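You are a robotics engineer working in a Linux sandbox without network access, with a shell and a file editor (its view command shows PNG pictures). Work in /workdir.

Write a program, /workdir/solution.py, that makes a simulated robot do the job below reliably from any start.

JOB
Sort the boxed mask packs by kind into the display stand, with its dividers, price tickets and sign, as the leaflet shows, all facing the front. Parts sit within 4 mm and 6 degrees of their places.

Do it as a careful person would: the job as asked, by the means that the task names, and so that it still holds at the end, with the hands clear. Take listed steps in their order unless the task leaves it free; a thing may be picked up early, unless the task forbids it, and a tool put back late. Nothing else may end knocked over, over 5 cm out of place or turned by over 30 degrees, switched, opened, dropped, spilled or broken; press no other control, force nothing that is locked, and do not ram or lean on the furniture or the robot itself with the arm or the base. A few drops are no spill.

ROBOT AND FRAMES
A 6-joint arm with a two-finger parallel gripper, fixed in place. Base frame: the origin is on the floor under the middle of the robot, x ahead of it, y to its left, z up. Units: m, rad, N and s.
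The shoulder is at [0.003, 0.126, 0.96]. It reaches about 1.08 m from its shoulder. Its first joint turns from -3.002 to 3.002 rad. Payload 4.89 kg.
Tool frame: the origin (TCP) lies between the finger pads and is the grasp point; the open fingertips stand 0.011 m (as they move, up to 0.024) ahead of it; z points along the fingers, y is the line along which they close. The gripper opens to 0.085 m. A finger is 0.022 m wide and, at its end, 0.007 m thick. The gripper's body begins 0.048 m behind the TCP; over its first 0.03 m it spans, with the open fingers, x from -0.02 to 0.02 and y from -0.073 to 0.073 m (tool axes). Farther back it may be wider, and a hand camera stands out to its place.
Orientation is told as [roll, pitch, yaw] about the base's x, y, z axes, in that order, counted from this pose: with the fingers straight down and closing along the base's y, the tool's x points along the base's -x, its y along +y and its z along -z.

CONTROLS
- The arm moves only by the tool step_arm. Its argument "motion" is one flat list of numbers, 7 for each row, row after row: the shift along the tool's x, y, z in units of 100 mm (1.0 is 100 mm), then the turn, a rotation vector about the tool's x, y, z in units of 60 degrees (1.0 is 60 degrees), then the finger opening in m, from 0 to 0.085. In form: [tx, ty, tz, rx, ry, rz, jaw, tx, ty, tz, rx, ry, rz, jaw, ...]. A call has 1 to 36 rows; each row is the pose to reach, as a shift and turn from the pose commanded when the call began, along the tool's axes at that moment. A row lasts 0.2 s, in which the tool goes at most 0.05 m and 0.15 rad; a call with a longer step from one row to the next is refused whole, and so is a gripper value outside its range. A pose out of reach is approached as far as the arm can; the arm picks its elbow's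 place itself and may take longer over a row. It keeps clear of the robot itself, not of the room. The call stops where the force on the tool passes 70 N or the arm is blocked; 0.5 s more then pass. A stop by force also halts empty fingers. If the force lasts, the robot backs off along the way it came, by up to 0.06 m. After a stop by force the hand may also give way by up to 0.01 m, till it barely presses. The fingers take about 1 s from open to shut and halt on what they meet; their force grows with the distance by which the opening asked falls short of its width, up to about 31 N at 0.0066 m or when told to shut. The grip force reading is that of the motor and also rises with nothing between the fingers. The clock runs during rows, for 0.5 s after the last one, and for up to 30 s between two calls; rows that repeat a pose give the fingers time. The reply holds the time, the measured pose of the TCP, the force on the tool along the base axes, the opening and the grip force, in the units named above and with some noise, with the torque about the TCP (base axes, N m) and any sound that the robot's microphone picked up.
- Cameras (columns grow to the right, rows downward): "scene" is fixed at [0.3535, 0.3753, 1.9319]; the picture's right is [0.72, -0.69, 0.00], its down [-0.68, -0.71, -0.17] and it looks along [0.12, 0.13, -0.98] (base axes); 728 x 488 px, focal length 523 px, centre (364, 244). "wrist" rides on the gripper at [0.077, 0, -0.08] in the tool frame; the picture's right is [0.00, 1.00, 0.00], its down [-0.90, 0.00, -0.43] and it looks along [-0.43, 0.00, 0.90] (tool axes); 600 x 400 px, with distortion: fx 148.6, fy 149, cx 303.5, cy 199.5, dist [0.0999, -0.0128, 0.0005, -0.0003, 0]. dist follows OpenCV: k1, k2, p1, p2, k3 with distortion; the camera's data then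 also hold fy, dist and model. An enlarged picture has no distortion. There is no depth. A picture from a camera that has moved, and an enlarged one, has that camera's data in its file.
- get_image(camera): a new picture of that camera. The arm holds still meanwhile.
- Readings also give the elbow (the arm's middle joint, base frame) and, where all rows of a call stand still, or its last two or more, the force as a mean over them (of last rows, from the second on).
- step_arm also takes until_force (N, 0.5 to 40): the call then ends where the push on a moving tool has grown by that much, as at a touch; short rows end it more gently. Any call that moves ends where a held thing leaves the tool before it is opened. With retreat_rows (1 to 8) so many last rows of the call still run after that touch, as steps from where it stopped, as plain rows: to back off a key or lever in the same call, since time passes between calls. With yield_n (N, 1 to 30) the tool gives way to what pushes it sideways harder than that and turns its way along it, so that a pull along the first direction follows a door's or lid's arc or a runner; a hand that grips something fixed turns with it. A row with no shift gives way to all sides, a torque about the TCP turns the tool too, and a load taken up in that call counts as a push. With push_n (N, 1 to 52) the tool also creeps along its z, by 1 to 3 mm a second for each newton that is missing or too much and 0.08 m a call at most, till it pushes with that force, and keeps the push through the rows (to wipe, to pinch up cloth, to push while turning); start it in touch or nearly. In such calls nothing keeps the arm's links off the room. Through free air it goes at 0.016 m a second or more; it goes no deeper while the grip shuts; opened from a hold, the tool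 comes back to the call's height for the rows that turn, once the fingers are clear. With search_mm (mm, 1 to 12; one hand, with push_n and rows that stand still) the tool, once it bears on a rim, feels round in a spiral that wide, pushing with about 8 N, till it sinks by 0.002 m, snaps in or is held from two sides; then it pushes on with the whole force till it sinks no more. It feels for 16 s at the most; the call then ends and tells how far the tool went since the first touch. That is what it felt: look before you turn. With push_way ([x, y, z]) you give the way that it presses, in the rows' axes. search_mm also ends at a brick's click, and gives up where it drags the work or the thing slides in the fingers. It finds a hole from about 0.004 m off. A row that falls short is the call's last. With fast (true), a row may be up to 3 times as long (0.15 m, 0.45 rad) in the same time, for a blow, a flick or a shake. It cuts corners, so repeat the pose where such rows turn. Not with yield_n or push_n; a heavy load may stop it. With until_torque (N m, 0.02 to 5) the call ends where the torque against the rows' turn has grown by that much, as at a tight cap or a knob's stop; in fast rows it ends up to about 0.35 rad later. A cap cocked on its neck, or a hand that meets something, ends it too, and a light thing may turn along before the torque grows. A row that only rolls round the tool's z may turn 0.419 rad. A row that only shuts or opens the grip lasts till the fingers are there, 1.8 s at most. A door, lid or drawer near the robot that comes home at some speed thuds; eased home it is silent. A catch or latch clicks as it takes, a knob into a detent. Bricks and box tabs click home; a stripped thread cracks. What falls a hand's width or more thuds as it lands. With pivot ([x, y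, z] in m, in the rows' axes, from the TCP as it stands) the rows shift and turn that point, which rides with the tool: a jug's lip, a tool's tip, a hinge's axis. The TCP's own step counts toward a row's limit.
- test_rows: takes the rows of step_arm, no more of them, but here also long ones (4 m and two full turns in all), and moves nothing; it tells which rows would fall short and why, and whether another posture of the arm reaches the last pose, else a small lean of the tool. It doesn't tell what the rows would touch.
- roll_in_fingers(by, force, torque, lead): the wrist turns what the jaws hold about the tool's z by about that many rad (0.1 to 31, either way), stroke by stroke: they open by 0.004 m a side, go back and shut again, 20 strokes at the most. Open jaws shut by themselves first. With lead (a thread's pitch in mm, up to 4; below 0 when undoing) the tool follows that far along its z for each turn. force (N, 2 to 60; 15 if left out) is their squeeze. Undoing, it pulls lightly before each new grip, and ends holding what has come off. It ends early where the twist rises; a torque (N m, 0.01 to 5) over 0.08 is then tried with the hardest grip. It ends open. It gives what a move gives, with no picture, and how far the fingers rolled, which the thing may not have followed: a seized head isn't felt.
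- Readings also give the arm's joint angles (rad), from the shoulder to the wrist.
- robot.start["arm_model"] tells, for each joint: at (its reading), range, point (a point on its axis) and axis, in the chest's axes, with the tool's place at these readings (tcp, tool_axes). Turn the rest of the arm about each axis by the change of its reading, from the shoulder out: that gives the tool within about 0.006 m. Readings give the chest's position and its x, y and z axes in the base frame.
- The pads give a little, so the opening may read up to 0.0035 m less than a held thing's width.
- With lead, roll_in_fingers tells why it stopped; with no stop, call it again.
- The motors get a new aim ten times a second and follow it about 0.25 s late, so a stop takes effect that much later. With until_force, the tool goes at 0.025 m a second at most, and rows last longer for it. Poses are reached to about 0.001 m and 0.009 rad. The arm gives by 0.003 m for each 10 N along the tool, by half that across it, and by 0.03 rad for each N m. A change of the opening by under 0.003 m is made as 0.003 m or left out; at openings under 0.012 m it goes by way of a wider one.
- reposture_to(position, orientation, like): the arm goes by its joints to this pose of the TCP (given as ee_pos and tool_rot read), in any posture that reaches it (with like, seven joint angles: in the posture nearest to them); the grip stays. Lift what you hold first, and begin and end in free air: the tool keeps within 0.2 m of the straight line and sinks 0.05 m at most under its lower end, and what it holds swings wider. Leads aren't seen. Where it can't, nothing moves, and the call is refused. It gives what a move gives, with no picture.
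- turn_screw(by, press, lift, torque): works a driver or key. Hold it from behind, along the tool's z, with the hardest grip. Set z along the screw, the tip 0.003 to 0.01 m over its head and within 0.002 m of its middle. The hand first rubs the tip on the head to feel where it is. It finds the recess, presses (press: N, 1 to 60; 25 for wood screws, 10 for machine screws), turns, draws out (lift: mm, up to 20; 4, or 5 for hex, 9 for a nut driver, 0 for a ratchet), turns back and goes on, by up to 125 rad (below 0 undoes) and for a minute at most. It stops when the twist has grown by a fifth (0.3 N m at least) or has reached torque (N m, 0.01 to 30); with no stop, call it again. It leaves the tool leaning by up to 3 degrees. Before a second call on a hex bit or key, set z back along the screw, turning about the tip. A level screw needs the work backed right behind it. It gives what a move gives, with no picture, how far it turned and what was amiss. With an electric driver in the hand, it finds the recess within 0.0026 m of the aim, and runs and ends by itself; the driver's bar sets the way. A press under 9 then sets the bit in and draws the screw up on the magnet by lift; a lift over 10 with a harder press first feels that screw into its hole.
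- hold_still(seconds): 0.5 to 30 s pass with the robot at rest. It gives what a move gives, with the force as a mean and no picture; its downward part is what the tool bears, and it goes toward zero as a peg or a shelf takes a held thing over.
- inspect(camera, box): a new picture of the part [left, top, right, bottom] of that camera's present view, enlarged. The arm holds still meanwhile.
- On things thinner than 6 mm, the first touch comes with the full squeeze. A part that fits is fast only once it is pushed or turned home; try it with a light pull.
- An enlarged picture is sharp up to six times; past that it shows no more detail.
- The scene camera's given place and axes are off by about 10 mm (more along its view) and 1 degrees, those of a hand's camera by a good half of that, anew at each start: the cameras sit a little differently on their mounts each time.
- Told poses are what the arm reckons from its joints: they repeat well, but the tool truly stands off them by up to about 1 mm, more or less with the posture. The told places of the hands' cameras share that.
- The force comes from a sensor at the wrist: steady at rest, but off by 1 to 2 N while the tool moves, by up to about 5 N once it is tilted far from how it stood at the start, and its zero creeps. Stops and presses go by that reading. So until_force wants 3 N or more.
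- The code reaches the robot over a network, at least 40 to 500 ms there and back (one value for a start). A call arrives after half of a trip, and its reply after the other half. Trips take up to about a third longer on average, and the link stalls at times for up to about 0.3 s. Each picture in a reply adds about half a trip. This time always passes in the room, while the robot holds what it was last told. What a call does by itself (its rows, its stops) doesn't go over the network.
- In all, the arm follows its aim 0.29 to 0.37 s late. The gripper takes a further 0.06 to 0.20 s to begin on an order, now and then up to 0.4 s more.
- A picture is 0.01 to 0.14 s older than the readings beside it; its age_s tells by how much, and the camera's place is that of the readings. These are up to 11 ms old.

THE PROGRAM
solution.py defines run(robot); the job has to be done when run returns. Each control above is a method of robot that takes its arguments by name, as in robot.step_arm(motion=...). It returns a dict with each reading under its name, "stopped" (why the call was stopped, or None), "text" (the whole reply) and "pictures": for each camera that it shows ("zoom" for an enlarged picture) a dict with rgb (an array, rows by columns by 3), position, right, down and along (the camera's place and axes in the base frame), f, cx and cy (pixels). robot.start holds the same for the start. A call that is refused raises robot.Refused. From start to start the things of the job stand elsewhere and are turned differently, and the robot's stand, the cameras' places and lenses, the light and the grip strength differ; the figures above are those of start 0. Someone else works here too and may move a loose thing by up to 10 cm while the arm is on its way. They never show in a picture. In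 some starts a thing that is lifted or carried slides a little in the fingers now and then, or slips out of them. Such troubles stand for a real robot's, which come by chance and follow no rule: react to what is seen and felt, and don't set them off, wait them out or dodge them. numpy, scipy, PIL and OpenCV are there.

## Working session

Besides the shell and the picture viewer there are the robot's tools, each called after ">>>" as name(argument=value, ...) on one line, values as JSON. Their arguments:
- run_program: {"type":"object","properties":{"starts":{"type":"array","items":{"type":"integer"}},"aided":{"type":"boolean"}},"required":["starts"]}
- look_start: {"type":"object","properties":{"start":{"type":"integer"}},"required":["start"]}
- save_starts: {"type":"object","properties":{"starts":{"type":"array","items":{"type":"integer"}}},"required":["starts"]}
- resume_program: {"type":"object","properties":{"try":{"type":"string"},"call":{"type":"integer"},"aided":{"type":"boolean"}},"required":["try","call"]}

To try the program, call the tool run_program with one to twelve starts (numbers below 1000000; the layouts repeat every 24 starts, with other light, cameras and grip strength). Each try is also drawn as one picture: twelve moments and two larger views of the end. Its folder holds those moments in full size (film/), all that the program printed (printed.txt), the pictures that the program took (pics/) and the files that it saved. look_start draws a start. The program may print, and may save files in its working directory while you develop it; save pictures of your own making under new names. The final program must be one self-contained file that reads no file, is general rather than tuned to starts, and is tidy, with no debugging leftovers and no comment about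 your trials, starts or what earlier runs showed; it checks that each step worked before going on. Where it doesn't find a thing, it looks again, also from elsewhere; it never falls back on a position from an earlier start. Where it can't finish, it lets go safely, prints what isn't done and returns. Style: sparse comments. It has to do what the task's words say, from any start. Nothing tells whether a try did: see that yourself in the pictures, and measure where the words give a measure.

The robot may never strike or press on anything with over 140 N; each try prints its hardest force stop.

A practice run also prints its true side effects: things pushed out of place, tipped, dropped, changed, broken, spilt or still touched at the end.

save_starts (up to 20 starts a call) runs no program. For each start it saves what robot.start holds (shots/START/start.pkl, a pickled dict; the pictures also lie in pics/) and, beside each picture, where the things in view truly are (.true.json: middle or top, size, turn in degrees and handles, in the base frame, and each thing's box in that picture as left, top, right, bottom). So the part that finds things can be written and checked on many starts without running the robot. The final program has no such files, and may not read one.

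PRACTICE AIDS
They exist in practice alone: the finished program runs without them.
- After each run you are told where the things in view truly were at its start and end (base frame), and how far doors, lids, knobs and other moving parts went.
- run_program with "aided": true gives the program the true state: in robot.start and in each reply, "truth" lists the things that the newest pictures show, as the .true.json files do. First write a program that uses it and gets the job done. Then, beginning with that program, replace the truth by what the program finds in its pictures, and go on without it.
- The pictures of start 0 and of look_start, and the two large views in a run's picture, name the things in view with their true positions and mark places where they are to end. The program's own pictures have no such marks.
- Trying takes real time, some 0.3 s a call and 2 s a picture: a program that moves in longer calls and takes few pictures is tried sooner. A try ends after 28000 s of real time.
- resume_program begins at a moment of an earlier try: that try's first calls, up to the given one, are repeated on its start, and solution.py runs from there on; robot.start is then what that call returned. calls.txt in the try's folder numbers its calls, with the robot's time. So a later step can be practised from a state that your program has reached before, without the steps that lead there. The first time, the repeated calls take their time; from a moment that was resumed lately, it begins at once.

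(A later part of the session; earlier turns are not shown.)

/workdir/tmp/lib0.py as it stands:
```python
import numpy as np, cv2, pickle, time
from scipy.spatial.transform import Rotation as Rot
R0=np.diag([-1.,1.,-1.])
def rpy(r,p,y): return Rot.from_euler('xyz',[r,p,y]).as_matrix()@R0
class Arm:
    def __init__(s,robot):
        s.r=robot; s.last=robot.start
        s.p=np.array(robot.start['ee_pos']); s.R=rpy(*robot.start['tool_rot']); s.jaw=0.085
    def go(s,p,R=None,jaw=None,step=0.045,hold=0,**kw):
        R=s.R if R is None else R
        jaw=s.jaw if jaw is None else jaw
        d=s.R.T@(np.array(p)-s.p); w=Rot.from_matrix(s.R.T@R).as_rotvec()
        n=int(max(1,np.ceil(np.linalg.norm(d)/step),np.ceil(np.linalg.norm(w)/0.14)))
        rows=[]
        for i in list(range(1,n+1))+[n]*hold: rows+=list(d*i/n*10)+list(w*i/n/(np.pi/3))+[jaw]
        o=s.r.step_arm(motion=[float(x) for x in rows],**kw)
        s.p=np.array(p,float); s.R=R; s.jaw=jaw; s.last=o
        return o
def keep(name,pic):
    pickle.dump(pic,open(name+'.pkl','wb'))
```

View /workdir/runs/004_start1/pics/001_zoom.png

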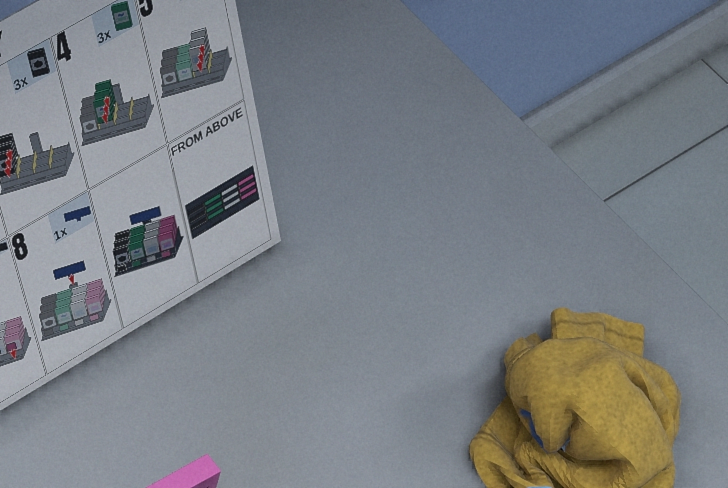

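View /workdir/runs/004_start1/pics/002_zoom.png

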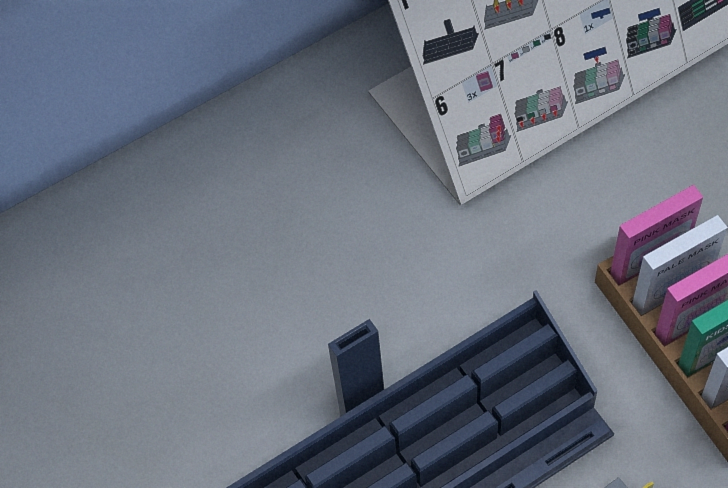

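View /workdir/runs/004_start1/pics/004_wrist.png

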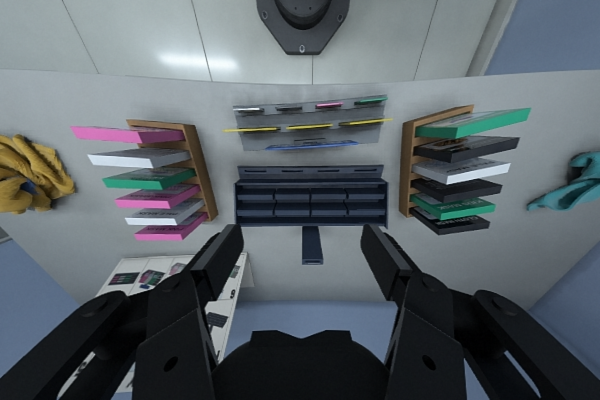

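View /workdir/runs/004_start1/pics/008_zoom.png

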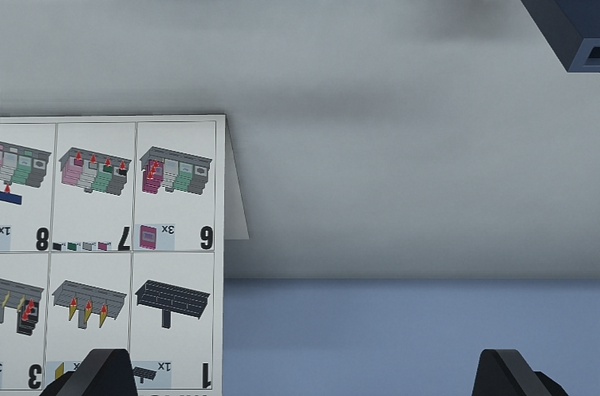

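View /workdir/runs/004_start1/film.png

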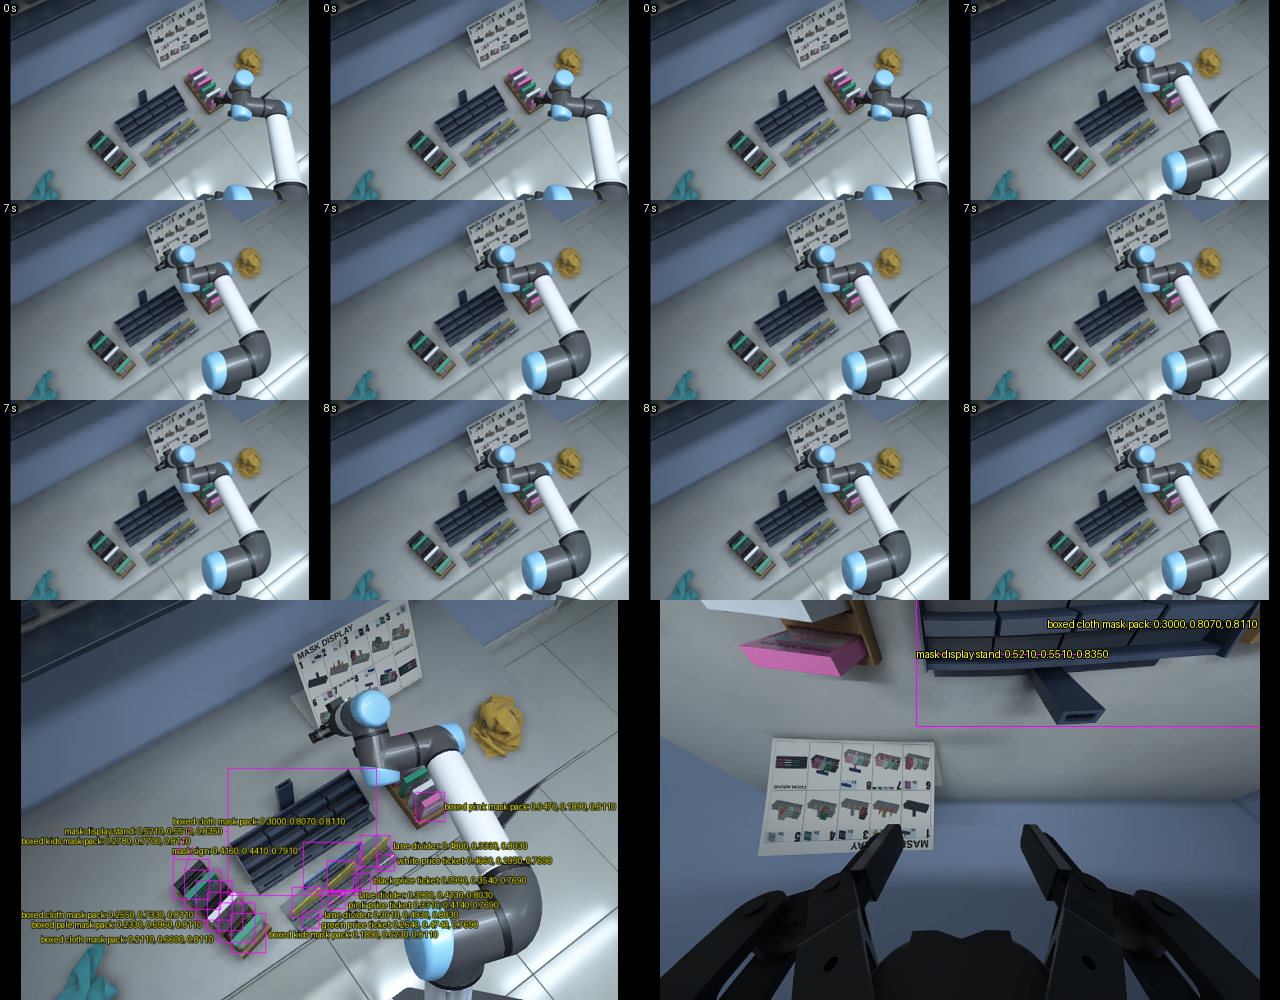

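```bash
cd /workdir; cat >> tmp/lib0.py <<'E'
def proj(pic,P):
    d=np.array(P,float)-pic['position']; z=d@pic['along']; x=d@pic['right']/z; y=d@pic['down']/z
    if 'dist' in pic:
        k1,k2,p1,p2,k3=pic['dist']; r=x*x+y*y; g=1+k1*r+k2*r*r
        x,y=x*g+2*p1*x*y+p2*(r+2*x*x),y*g+p1*(r+2*y*y)+2*p2*x*y
    return np.stack([pic['f']*x+pic['cx'],pic.get('fy',pic['f'])*y+pic['cy']],-1)
def wristcam(p,R):
    return dict(position=p+R@[0.077,0,-0.08],right=R@[0,1,0],down=R@[-0.9,0,-0.435],along=R@[-0.435,0,0.9],f=148.6,fy=149,cx=303.5,cy=199.5,dist=[0.0999,-0.0128,0.0005,-0.0003,0])
def zoom(robot,a,P,w=100):
    u,v=proj(wristcam(a.p,a.R),P)
    o=robot.inspect(camera='wrist',box=[int(u-w/2),int(v-w/3),int(u+w/2),int(v+w/3)])
    print(P,u,v,o['text'])
    return o['pictures']['zoom']
E
cat tmp/lib0.py > solution.py; cat >> solution.py <<'E'
def run(robot):
    a=Arm(robot)
    S=robot.start['truth'][0]; c=np.array(S['centre']); c[2]=0.74; y=np.radians(S['yaw'])
    F=Rot.from_euler('z',y).as_matrix()
    W=lambda *p: c+F@np.array(p)
    o=a.go([0.6,0.3,1.12],rpy(0,0,np.pi/4))
    o=a.go([0.86,0.36,1.08],rpy(0,-0.7,np.pi/4)); print(o['text'])
    robot.get_image(camera='wrist')
    robot.inspect(camera='wrist',box=[170,60,430,250])
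    for bx in ([200,90,300,157],[290,90,390,157],[200,150,300,217],[290,150,390,217]):
        robot.inspect(camera='wrist',box=bx)
    a.go([0.6,0.4,1.12],rpy(0,0,np.pi/4))
    # stand from above
    for x in (-0.15,0,0.15):
        a.go(W(x,0.05,0.24),rpy(0,0,y+np.pi/2))
        zoom(robot,a,W(x,-0.02,0.03),130)
    # from the front
    for x in (-0.15,0,0.15):
        a.go(W(x,-0.12,0.24),rpy(0,-0.3,y+np.pi/2))
        zoom(robot,a,W(x,-0.02,0.03),130)
    # from the side
    a.go(W(-0.16,-0.02,0.24),rpy(0,0,y))
    zoom(robot,a,W(-0.15,-0.0,0.03),150)
    zoom(robot,a,W(0,0.06,0.12),150)
    # rack
    for x in (-0.12,0,0.12):
        a.go(W(x,-0.25,0.16),rpy(0,-0.5,y+np.pi/2))
        zoom(robot,a,W(x,-0.19,0.05),160)
    a.go(W(0,-0.25,0.26),rpy(0,0,y+np.pi/2))
    for x in (-0.12,0,0.12):
        a.go(W(x,-0.12,0.2),rpy(0,0,y+np.pi/2))
        zoom(robot,a,W(x,-0.19,0.03),120)
E
```

```text
(no output)
```

>>> run_program(starts=[1], aided=true)

```text
start 1: the program ran to its end; ended at 52 s after 37 calls; force stops 0; side effects: none; picture: runs/005_start1/film.png
truly, at the start (base frame, m): mask display stand middle [0.521, 0.551, 0.835], turned -45.0 degrees; lane divider middle [0.301, 0.493, 0.803], turned -132.0 degrees; lane divider middle [0.39, 0.413, 0.803], turned -132.0 degrees; lane divider middle [0.48, 0.333, 0.803], turned -132.0 degrees; black price ticket middle [0.399, 0.354, 0.769], turned -42.0 degrees; green price ticket middle [0.264, 0.474, 0.769], turned -42.0 degrees; white price ticket middle [0.466, 0.295, 0.769], turned -42.0 degrees; pink price ticket middle [0.331, 0.414, 0.769], turned -42.0 degrees; mask sign middle [0.416, 0.441, 0.791], turned -42.0 degrees; boxed kids mask pack middle [0.189, 0.623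, 0.811], turned -31.0 degrees; boxed cloth mask pack middle [0.211, 0.66, 0.811], turned -31.0 degrees; boxed pale mask pack middle [0.233, 0.696, 0.811], turned -31.0 degrees; boxed cloth mask pack middle [0.255, 0.733, 0.811], turned 149.0 degrees; boxed kids mask pack middle [0.278, 0.77, 0.811], turned -31.0 degrees; boxed cloth mask pack middle [0.3, 0.807, 0.811], turned -31.0 degrees; boxed pink mask pack middle [0.647, 0.189, 0.811], turned -47.0 degrees
truly, at the end (base frame, m): mask display stand middle [0.521, 0.551, 0.835], turned -45.0 degrees; lane divider middle [0.301, 0.493, 0.803], turned -132.0 degrees; lane divider middle [0.39, 0.413, 0.803], turned -132.0 degrees; lane divider middle [0.48, 0.333, 0.803], turned -132.0 degrees; black price ticket middle [0.399, 0.354, 0.769], turned -42.0 degrees; green price ticket middle [0.264, 0.474, 0.769], turned -42.0 degrees; white price ticket middle [0.466, 0.295, 0.769], turned -42.0 degrees; pink price ticket middle [0.331, 0.414, 0.769], turned -42.0 degrees; mask sign middle [0.416, 0.441, 0.791], turned -42.0 degrees; boxed kids mask pack middle [0.189, 0.623, 0.811], turned -31.0 degrees; boxed cloth mask pack middle [0.211, 0.66, 0.811], turned -31.0 degrees; boxed pale mask pack middle [0.233, 0.696, 0.811], turned -31.0 degrees; boxed cloth mask pack middle [0.255, 0.733, 0.811], turned 149.0 degrees; boxed kids mask pack middle [0.278, 0.77, 0.811], turned -31.0 degrees; boxed cloth mask pack middle [0.3, 0.807, 0.811], turned -31.0 degrees; boxed pink mask pack middle [0.647, 0.189, 0.811], turned -47.0 degrees
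time_s: 4.4
ee_pos: [0.8598, 0.3594, 1.0799]
tool_rot: [0.004, -0.691, 0.785]
contact_force: [0.8, 1.4, 1.5]
torque: [-0.28, 0.18, -0.07]
gripper_width: 0.0852
gripper_force: 0.1
joint angles: [0.164, 0.651, 0.0, 1.145, 2.386, 1.187, -0.504]
elbow: [0.313, 0.0491, 1.2979]
joints allow a turn about the tool's z of: [3.491, -2.443]
chest position: [0.0002, -0.0001, 0.96]
chest axes: [[1.0, -0.0001, -0.0001], [0.0001, 1.0, 0.0], [0.0001, 0.0, 1.0]]
[0.40079185 0.64292388 0.77      ] 303.49081540004653 130.5597289739298 4.71 times; it has an f, cx and cy of its own
[0.50685786 0.53685786 0.77      ] 303.49081540004653 130.5597289739298 4.71 times; it has an f, cx and cy of its own
[0.61292388 0.43079185 0.77      ] 303.4908154000466 130.55972897392974 4.71 times; it has an f, cx and cy of its own
[0.40079185 0.64292388 0.77      ] 303.4994753209827 183.3191233780757 4.61 times; it has an f, cx and cy of its own
[0.50685786 0.53685786 0.77      ] 303.49947532098264 183.3191233780757 4.61 times; it has an f, cx and cy of its own
[0.61292388 0.43079185 0.77      ] 303.49947532098264 183.31912337807563 4.61 times; it has an f, cx and cy of its own
[0.41493398 0.65706602 0.77      ] 313.4714254405717 175.57817046924617 4.04 times; it has an f, cx and cy of its own
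[0.56342641 0.59342641 0.86      ] 346.62034798370826 267.7999561699514 4.17 times; it has an f, cx and cy of its own
[0.3017969  0.50150253 0.79      ] 303.49962260233485 185.78099275413945 3.76 times; it has an f, cx and cy of its own
[0.38664971 0.41664971 0.79      ] 303.49962260233485 185.78099275413942 3.76 times; it has an f, cx and cy of its own
[0.47150253 0.3317969  0.79      ] 303.49962260233485 185.7809927541394 3.76 times; it has an f, cx and cy of its own
[0.3017969  0.50150253 0.77      ] 303.4910024787609 131.291583869443 5.09 times; it has an f, cx and cy of its own
[0.38664971 0.41664971 0.77      ] 303.49100247876083 131.291583869443 5.09 times; it has an f, cx and cy of its own
[0.47150253 0.3317969  0.77      ] 303.4910024787609 131.291583869443 5.09 times; it has an f, cx and cy of its own
```

```bash
cd /workdir; ls runs/005_start1/pics | grep png | tr '\n' ' '; cat > tmp/sheet.py <<'E'
import sys,cv2,numpy as np
# sheet.py out cols rot scale files...
out,cols,rot,sc=sys.argv[1],int(sys.argv[2]),int(sys.argv[3]),float(sys.argv[4])
ims=[]
for f in sys.argv[5:]:
    im=cv2.imread(f)
    if rot: im=im[::-1,::-1].copy()
    im=cv2.resize(im,None,fx=sc,fy=sc,interpolation=cv2.INTER_CUBIC if sc>1 else cv2.INTER_AREA)
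    cv2.putText(im,f.split('/')[-1][:-4],(3,14),0,0.5,(0,0,255),1)
    ims.append(im)
H=max(i.shape[0] for i in ims); W=max(i.shape[1] for i in ims)
ims=[np.pad(i,((0,H-i.shape[0]),(0,W-i.shape[1]),(0,0))) for i in ims]
while len(ims)%cols: ims.append(ims[0]*0)
cv2.imwrite(out,np.vstack([np.hstack(ims[i:i+cols]) for i in range(0,len(ims),cols)]))
E
cd runs/005_start1/pics; F=($(ls *zoom.png)); python3 /workdir/tmp/sheet.py /workdir/tmp/a.png 2 1 1 ${F[@]:0:5}; python3 /workdir/tmp/sheet.py /workdir/tmp/b.png 3 1 1 ${F[@]:5:8};python3 /workdir/tmp/sheet.py /workdir/tmp/c.png 3 1 1 ${F[@]:13:6}
```

```text
000_scene.png 000_wrist.png 003_wrist.png 004_zoom.png 006_zoom.png 007_zoom.png 008_zoom.png 009_zoom.png 013_zoom.png 016_zoom.png 018_zoom.png 021_zoom.png 023_zoom.png 026_zoom.png 028_zoom.png 029_zoom.png 032_zoom.png 035_zoom.png 037_zoom.png 041_zoom.png 043_zoom.png 046_zoom.png 
```

View /workdir/tmp/a.png

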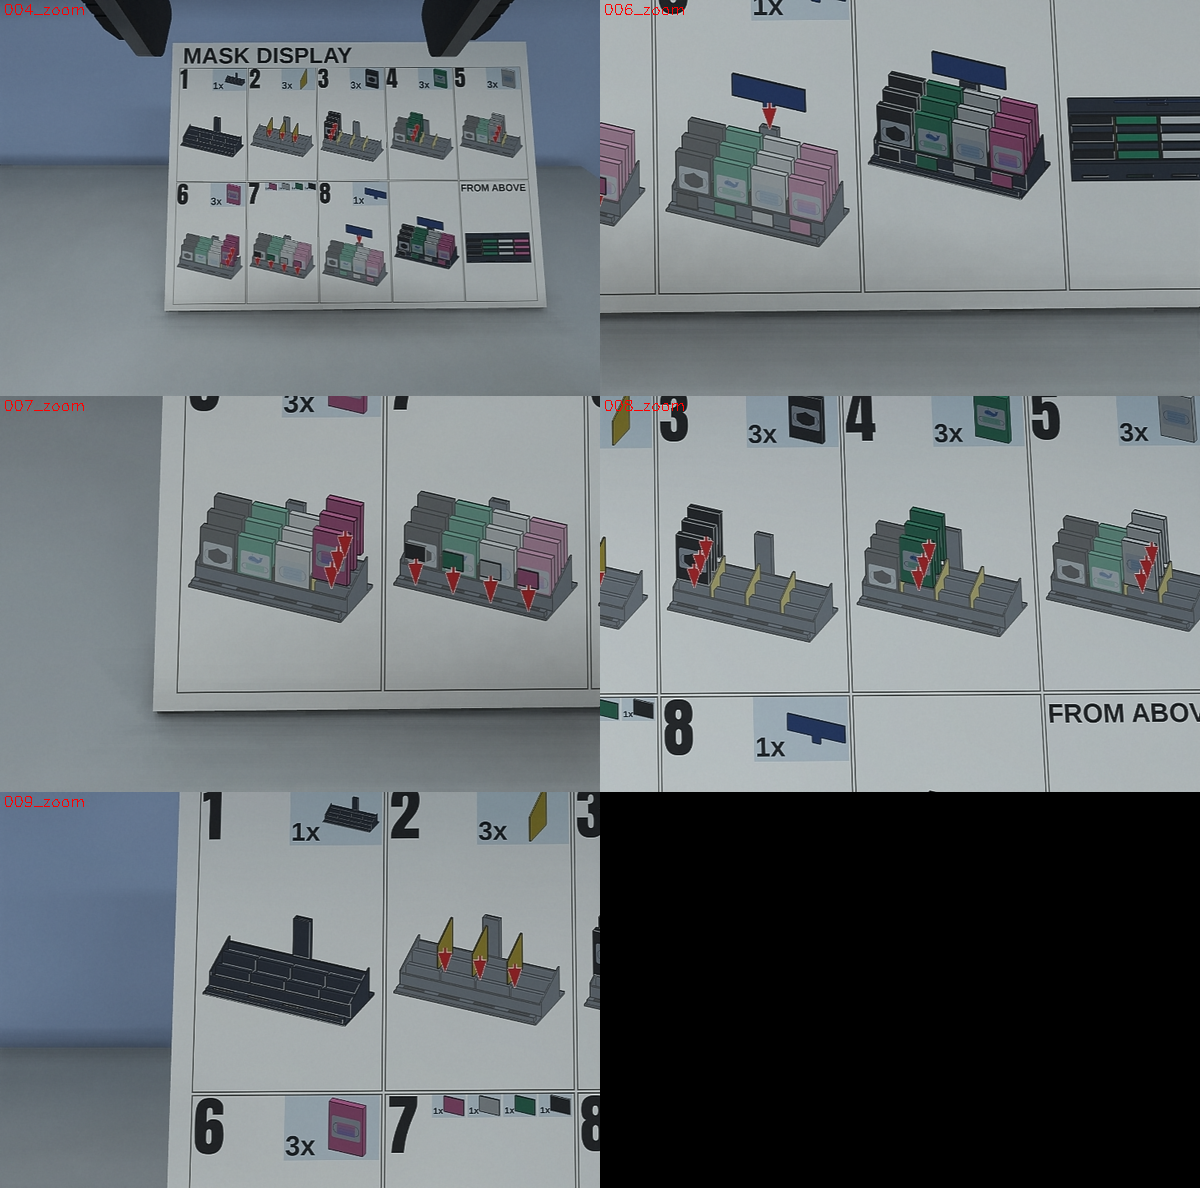

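View /workdir/tmp/b.png

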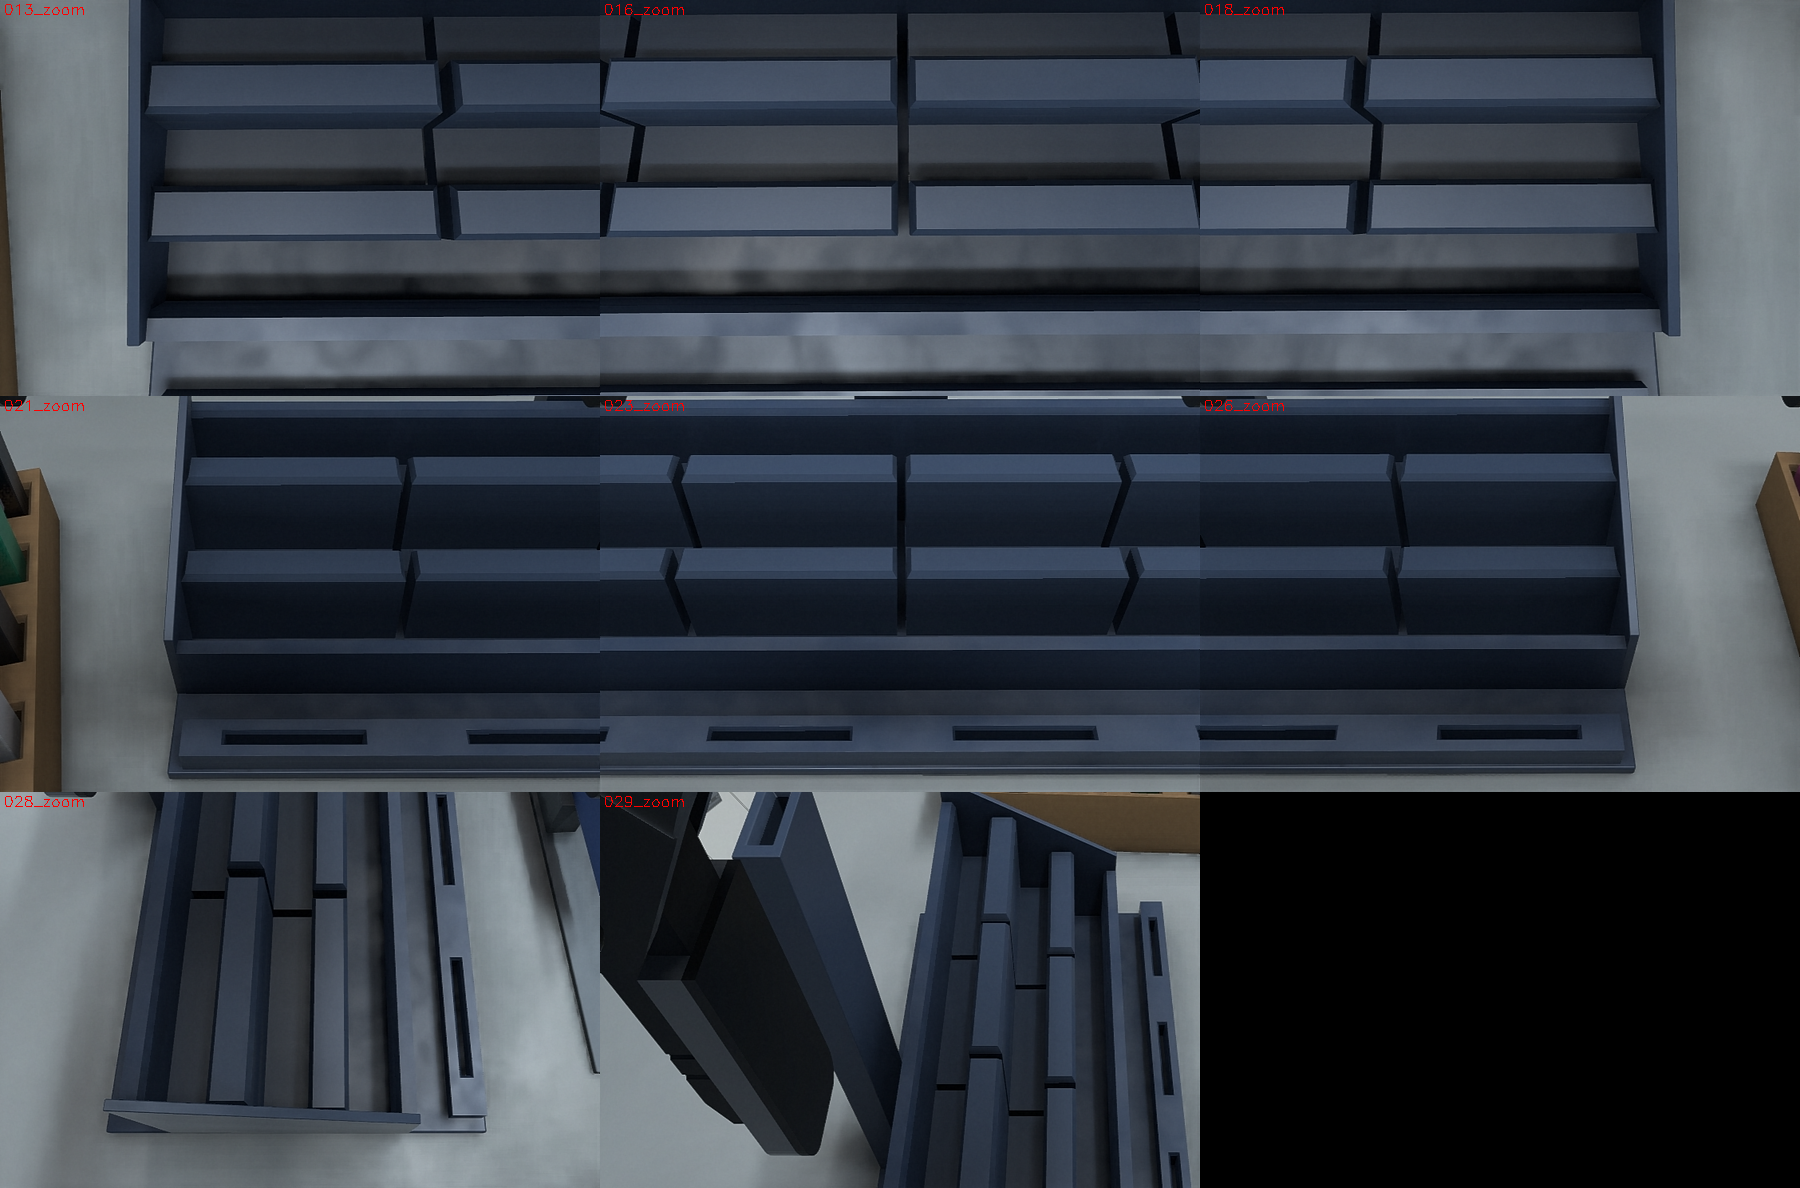

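View /workdir/tmp/c.png

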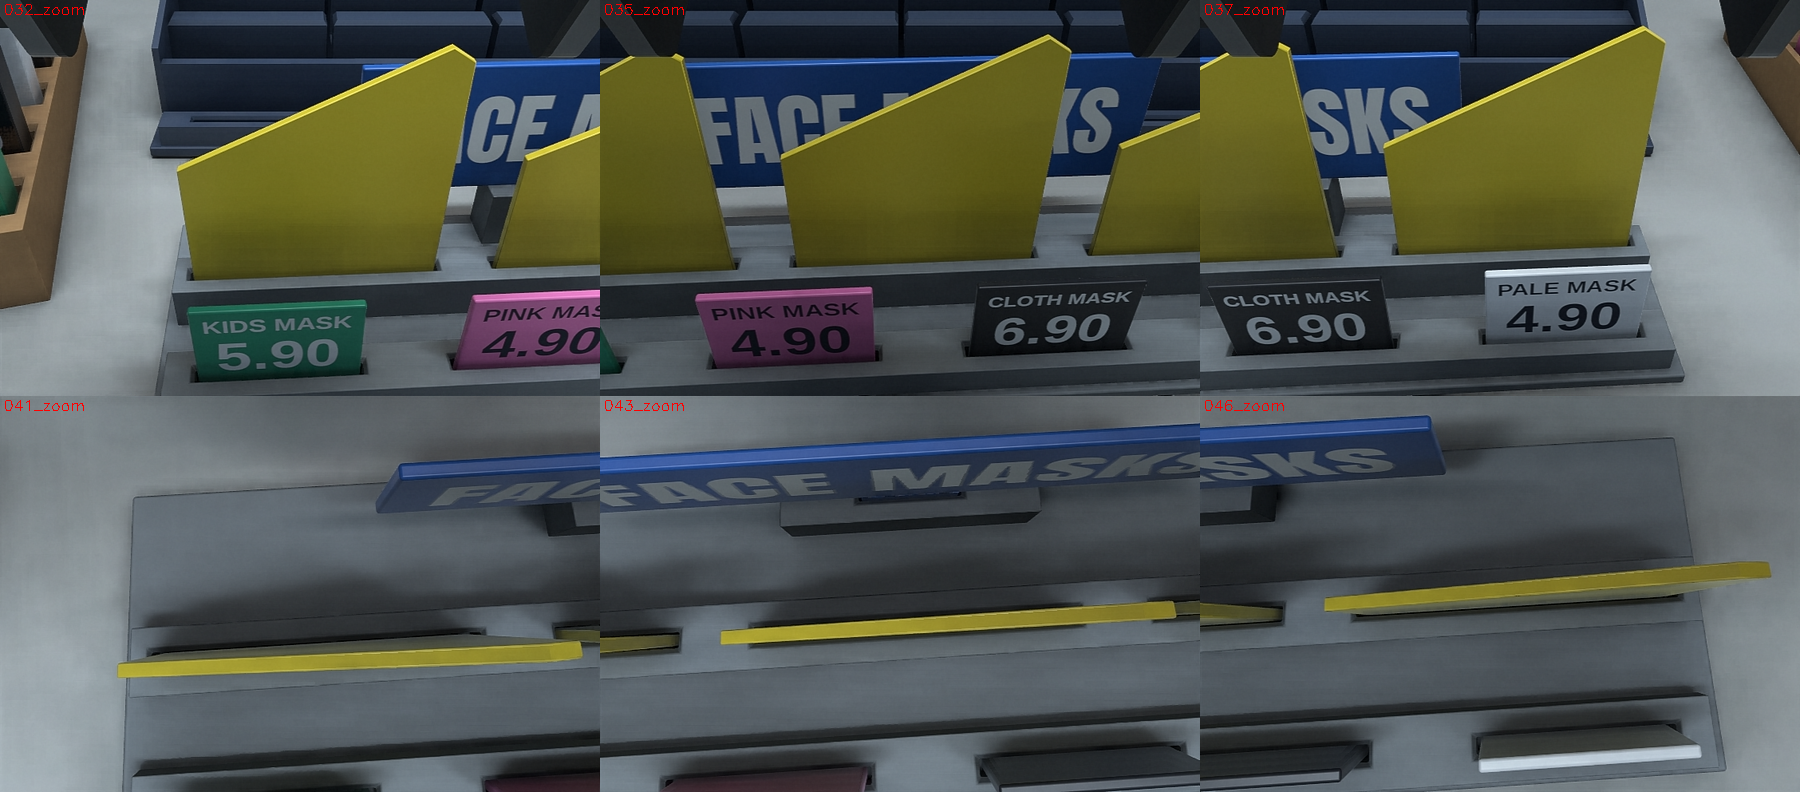

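```bash
cd /workdir
cat tmp/lib0.py > solution.py; cat >> solution.py <<'E'
def run(robot):
    a=Arm(robot)
    T=robot.start['truth']
    def fr(c,y):
        c=np.array(c); c[2]=0.74; F=Rot.from_euler('z',y).as_matrix()
        return lambda *p: c+F@np.array(p)
    y=np.radians(T[0]['yaw']); W=fr(T[0]['centre'],y)
    o=a.go([0.5,0.3,1.1],rpy(0,0,y))
    def view(W,y,P,tcp,yaw,pitch,w):
        a.go([a.p[0],a.p[1],max(a.p[2],1.0)])
        q=W(*tcp)
        a.go([q[0],q[1],max(q[2],1.0)],rpy(0,pitch,y+yaw))
        a.go(q,hold=1)
        zoom(robot,a,W(*P),w)
    h=np.pi/2
    view(W,y,(-0.1,0,0.04),(-0.2,-0.0,0.21),0,-0.5,110)
    view(W,y,(-0.1,0,0.04),(-0.025,-0.0,0.22),0,0,130)
    view(W,y,(0,0.08,0.19),(0.07,0.08,0.26),0,0,110)
    view(W,y,(0,0.08,0.19),(0.0,0.07,0.26),h,0,110)
    view(W,y,(-0.15,-0.07,0.01),(-0.15,0.0,0.2),h,0,110)
    view(W,y,(0.1,0,0.04),(0.025,-0.0,0.22),2*h,0,130)
    view(W,y,(0.2,0,0.04),(0.22,-0.0,0.22),2*h,0,160)
    view(W,y,(-0.2,0,0.04),(-0.22,-0.0,0.22),0,0,160)
    view(W,y,(0,0.06,0.1),(-0.15,0.16,0.22),-0.6,-0.3,200)
    # left tray
    y=np.radians(T[9]['yaw']); W=fr((np.array(T[9]['centre'])+T[14]['centre'])/2,y)
    view(W,y,(0,-0.07,0.1),(0.075,-0.07,0.26),0,0,170)
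    view(W,y,(0,0.07,0.1),(0.075,0.07,0.26),0,0,170)
    view(W,y,(0,0.0,0.06),(-0.09,0.0,0.24),0,-0.3,220)
    view(W,y,(0,-0.11,0.06),(0.0,-0.17,0.2),h,-0.4,180)
    view(W,y,(0,0.0,0.1),(0.0,-0.1,0.28),h,0,180)
    view(W,y,(0,0.0,0.06),(0.12,0.0,0.24),2*h,-0.3,220)
    y=np.radians(T[15]['yaw']); W=fr(T[15]['centre'],y)
    view(W,y,(0,0.11,0.1),(0.0,0.0,0.28),h,0,180)
    view(W,y,(0,0.11,0.06),(0.12,0.11,0.24),2*h,-0.3,220)
    view(W,y,(0,0.11,0.1),(0.0,0.22,0.28),-h,0,180)
    y=np.radians(T[2]['yaw']+90); W=fr(T[2]['centre'],y)
    view(W,y,(-0.12,0.0,0.03),(-0.17,0.0,0.2),0,-0.2,150)
    view(W,y,(0,0.03,0.03),(-0.02,0.02,0.2),0,0,130)
    view(W,y,(0.12,0.0,0.03),(0.17,0.0,0.2),2*h,-0.2,150)
    view(W,y,(0,0.03,0.04),(0,0.1,0.22),-h,0,180)
E
```

```text
(no output)
```

>>> run_program(starts=[1], aided=true)

```text
start 1: the program ran to its end; ended at 143 s after 89 calls; force stops 0; side effects: none; picture: runs/006_start1/film.png
truly, at the start (base frame, m): mask display stand middle [0.521, 0.551, 0.835], turned -45.0 degrees; lane divider middle [0.301, 0.493, 0.803], turned -132.0 degrees; lane divider middle [0.39, 0.413, 0.803], turned -132.0 degrees; lane divider middle [0.48, 0.333, 0.803], turned -132.0 degrees; black price ticket middle [0.399, 0.354, 0.769], turned -42.0 degrees; green price ticket middle [0.264, 0.474, 0.769], turned -42.0 degrees; white price ticket middle [0.466, 0.295, 0.769], turned -42.0 degrees; pink price ticket middle [0.331, 0.414, 0.769], turned -42.0 degrees; mask sign middle [0.416, 0.441, 0.791], turned -42.0 degrees; boxed kids mask pack middle [0.189, 0.623, 0.811], turned -31.0 degrees; boxed cloth mask pack middle [0.211, 0.66, 0.811], turned -31.0 degrees; boxed pale mask pack middle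 [0.233, 0.696, 0.811], turned -31.0 degrees; boxed cloth mask pack middle [0.255, 0.733, 0.811], turned 149.0 degrees; boxed kids mask pack middle [0.278, 0.77, 0.811], turned -31.0 degrees; boxed cloth mask pack middle [0.3, 0.807, 0.811], turned -31.0 degrees; boxed pink mask pack middle [0.647, 0.189, 0.811], turned -47.0 degrees
truly, at the end (base frame, m): mask display stand middle [0.521, 0.551, 0.835], turned -45.0 degrees; lane divider middle [0.301, 0.493, 0.803], turned -132.0 degrees; lane divider middle [0.39, 0.413, 0.803], turned -132.0 degrees; lane divider middle [0.48, 0.333, 0.803], turned -132.0 degrees; black price ticket middle [0.399, 0.354, 0.769], turned -42.0 degrees; green price ticket middle [0.264, 0.474, 0.769], turned -42.0 degrees; white price ticket middle [0.466, 0.295, 0.769], turned -42.0 degrees; pink price ticket middle [0.331, 0.414, 0.769], turned -42.0 degrees; mask sign middle [0.416, 0.441, 0.791], turned -42.0 degrees; boxed kids mask pack middle [0.189, 0.623, 0.811], turned -31.0 degrees; boxed cloth mask pack middle [0.211, 0.66, 0.811], turned -31.0 degrees; boxed pale mask pack middle [0.233, 0.696, 0.811], turned -31.0 degrees; boxed cloth mask pack middle [0.255, 0.733, 0.811], turned 149.0 degrees; boxed kids mask pack middle [0.278, 0.77, 0.811], turned -31.0 degrees; boxed cloth mask pack middle [0.3, 0.807, 0.811], turned -31.0 degrees; boxed pink mask pack middle [0.647, 0.19, 0.811], turned -47.0 degrees
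7758423 5.43 times; it has an f, cx and cy of its own
[0.45028932 0.62171068 0.78      ] 303.4899890498856 127.40377145940873 4.71 times; it has an f, cx and cy of its own
[0.57756854 0.60756854 0.93      ] 303.49187045347503 134.78052235192143 5.54 times; it has an f, cx and cy of its own
[0.57756854 0.60756854 0.93      ] 303.4997458749685 210.75735031216894 5.48 times; it has an f, cx and cy of its own
[0.36543651 0.60756854 0.75      ] 303.4909023356412 130.8989837789514 5.55 times; it has an f, cx and cy of its own
[0.59171068 0.48028932 0.78      ] 303.4899890498856 127.40377145940865 4.71 times; it has an f, cx and cy of its own
[0.66242136 0.40957864 0.78      ] 303.4996110015672 185.5714037273442 3.80 times; it has an f, cx and cy of its own
[0.37957864 0.69242136 0.78      ] 303.4996110015672 185.57140372734426 3.80 times; it has an f, cx and cy of its own
[0.56342641 0.59342641 0.84      ] 304.52101741652456 239.64453196696712 3.07 times; it has an f, cx and cy of its own
[0.20844733 0.65499829 0.84      ] 303.49002217628345 127.52800330252437 3.64 times; it has an f, cx and cy of its own
[0.28055267 0.77500171 0.84      ] 303.49002217628345 127.52800330252437 3.64 times; it has an f, cx and cy of its own
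[0.2445 0.715  0.8   ] 303.4997496838774 188.32994719330563 2.76 times; it has an f, cx and cy of its own
[0.18784581 0.6207116  0.8       ] 303.4992698609505 180.4039168519501 3.37 times; it has an f, cx and cy of its own
[0.2445 0.715  0.84  ] 303.49901617647805 221.68835511550893 3.38 times; it has an f, cx and cy of its own
[0.2445 0.715  0.8   ] 303.4999999201013 199.3005264110857 2.76 times; it has an f, cx and cy of its own
[0.72744891 0.26401982 0.84      ] 303.49863401377166 225.66828343364065 3.38 times; it has an f, cx and cy of its own
[0.72744891 0.26401982 0.8       ] 303.4999999201013 199.30052641108574 2.76 times; it has an f, cx and cy of its own
[0.72744891 0.26401982 0.84      ] 303.49863401377166 225.66828343364074 3.38 times; it has an f, cx and cy of its own
[0.30082262 0.49329567 0.77      ] 303.4995038543623 183.76618378500248 4.03 times; it has an f, cx and cy of its own
[0.41007392 0.43529434 0.77      ] 309.06491463499145 187.53095916021906 4.66 times; it has an f, cx and cy of its own
[0.47917738 0.33270433 0.77      ] 303.4995038543622 183.7661837850024 4.03 times; it has an f, cx and cy of its own
[0.41007392 0.43529434 0.78      ] 303.49981487276347 209.10668148531238 3.36 times; it has an f, cx and cy of its own
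```

```bash
cd /workdir; sed -i 's/^    if rot: /    im=(255*(im\/255.)**float(__import__("os").environ.get("G",1))).astype(np.uint8)\n    if rot: /' tmp/sheet.py; cd runs/006_start1/pics; F=($(ls *zoom.png)); G=0.55 python3 /workdir/tmp/sheet.py /workdir/tmp/a.png 3 0 1 ${F[@]:0:9}; G=0.7 python3 /workdir/tmp/sheet.py /workdir/tmp/b.png 3 0 1 ${F[@]:9:9};G=0.7 python3 /workdir/tmp/sheet.py /workdir/tmp/c.png 2 0 1 ${F[@]:18:6}
```

```text
(no output)
```

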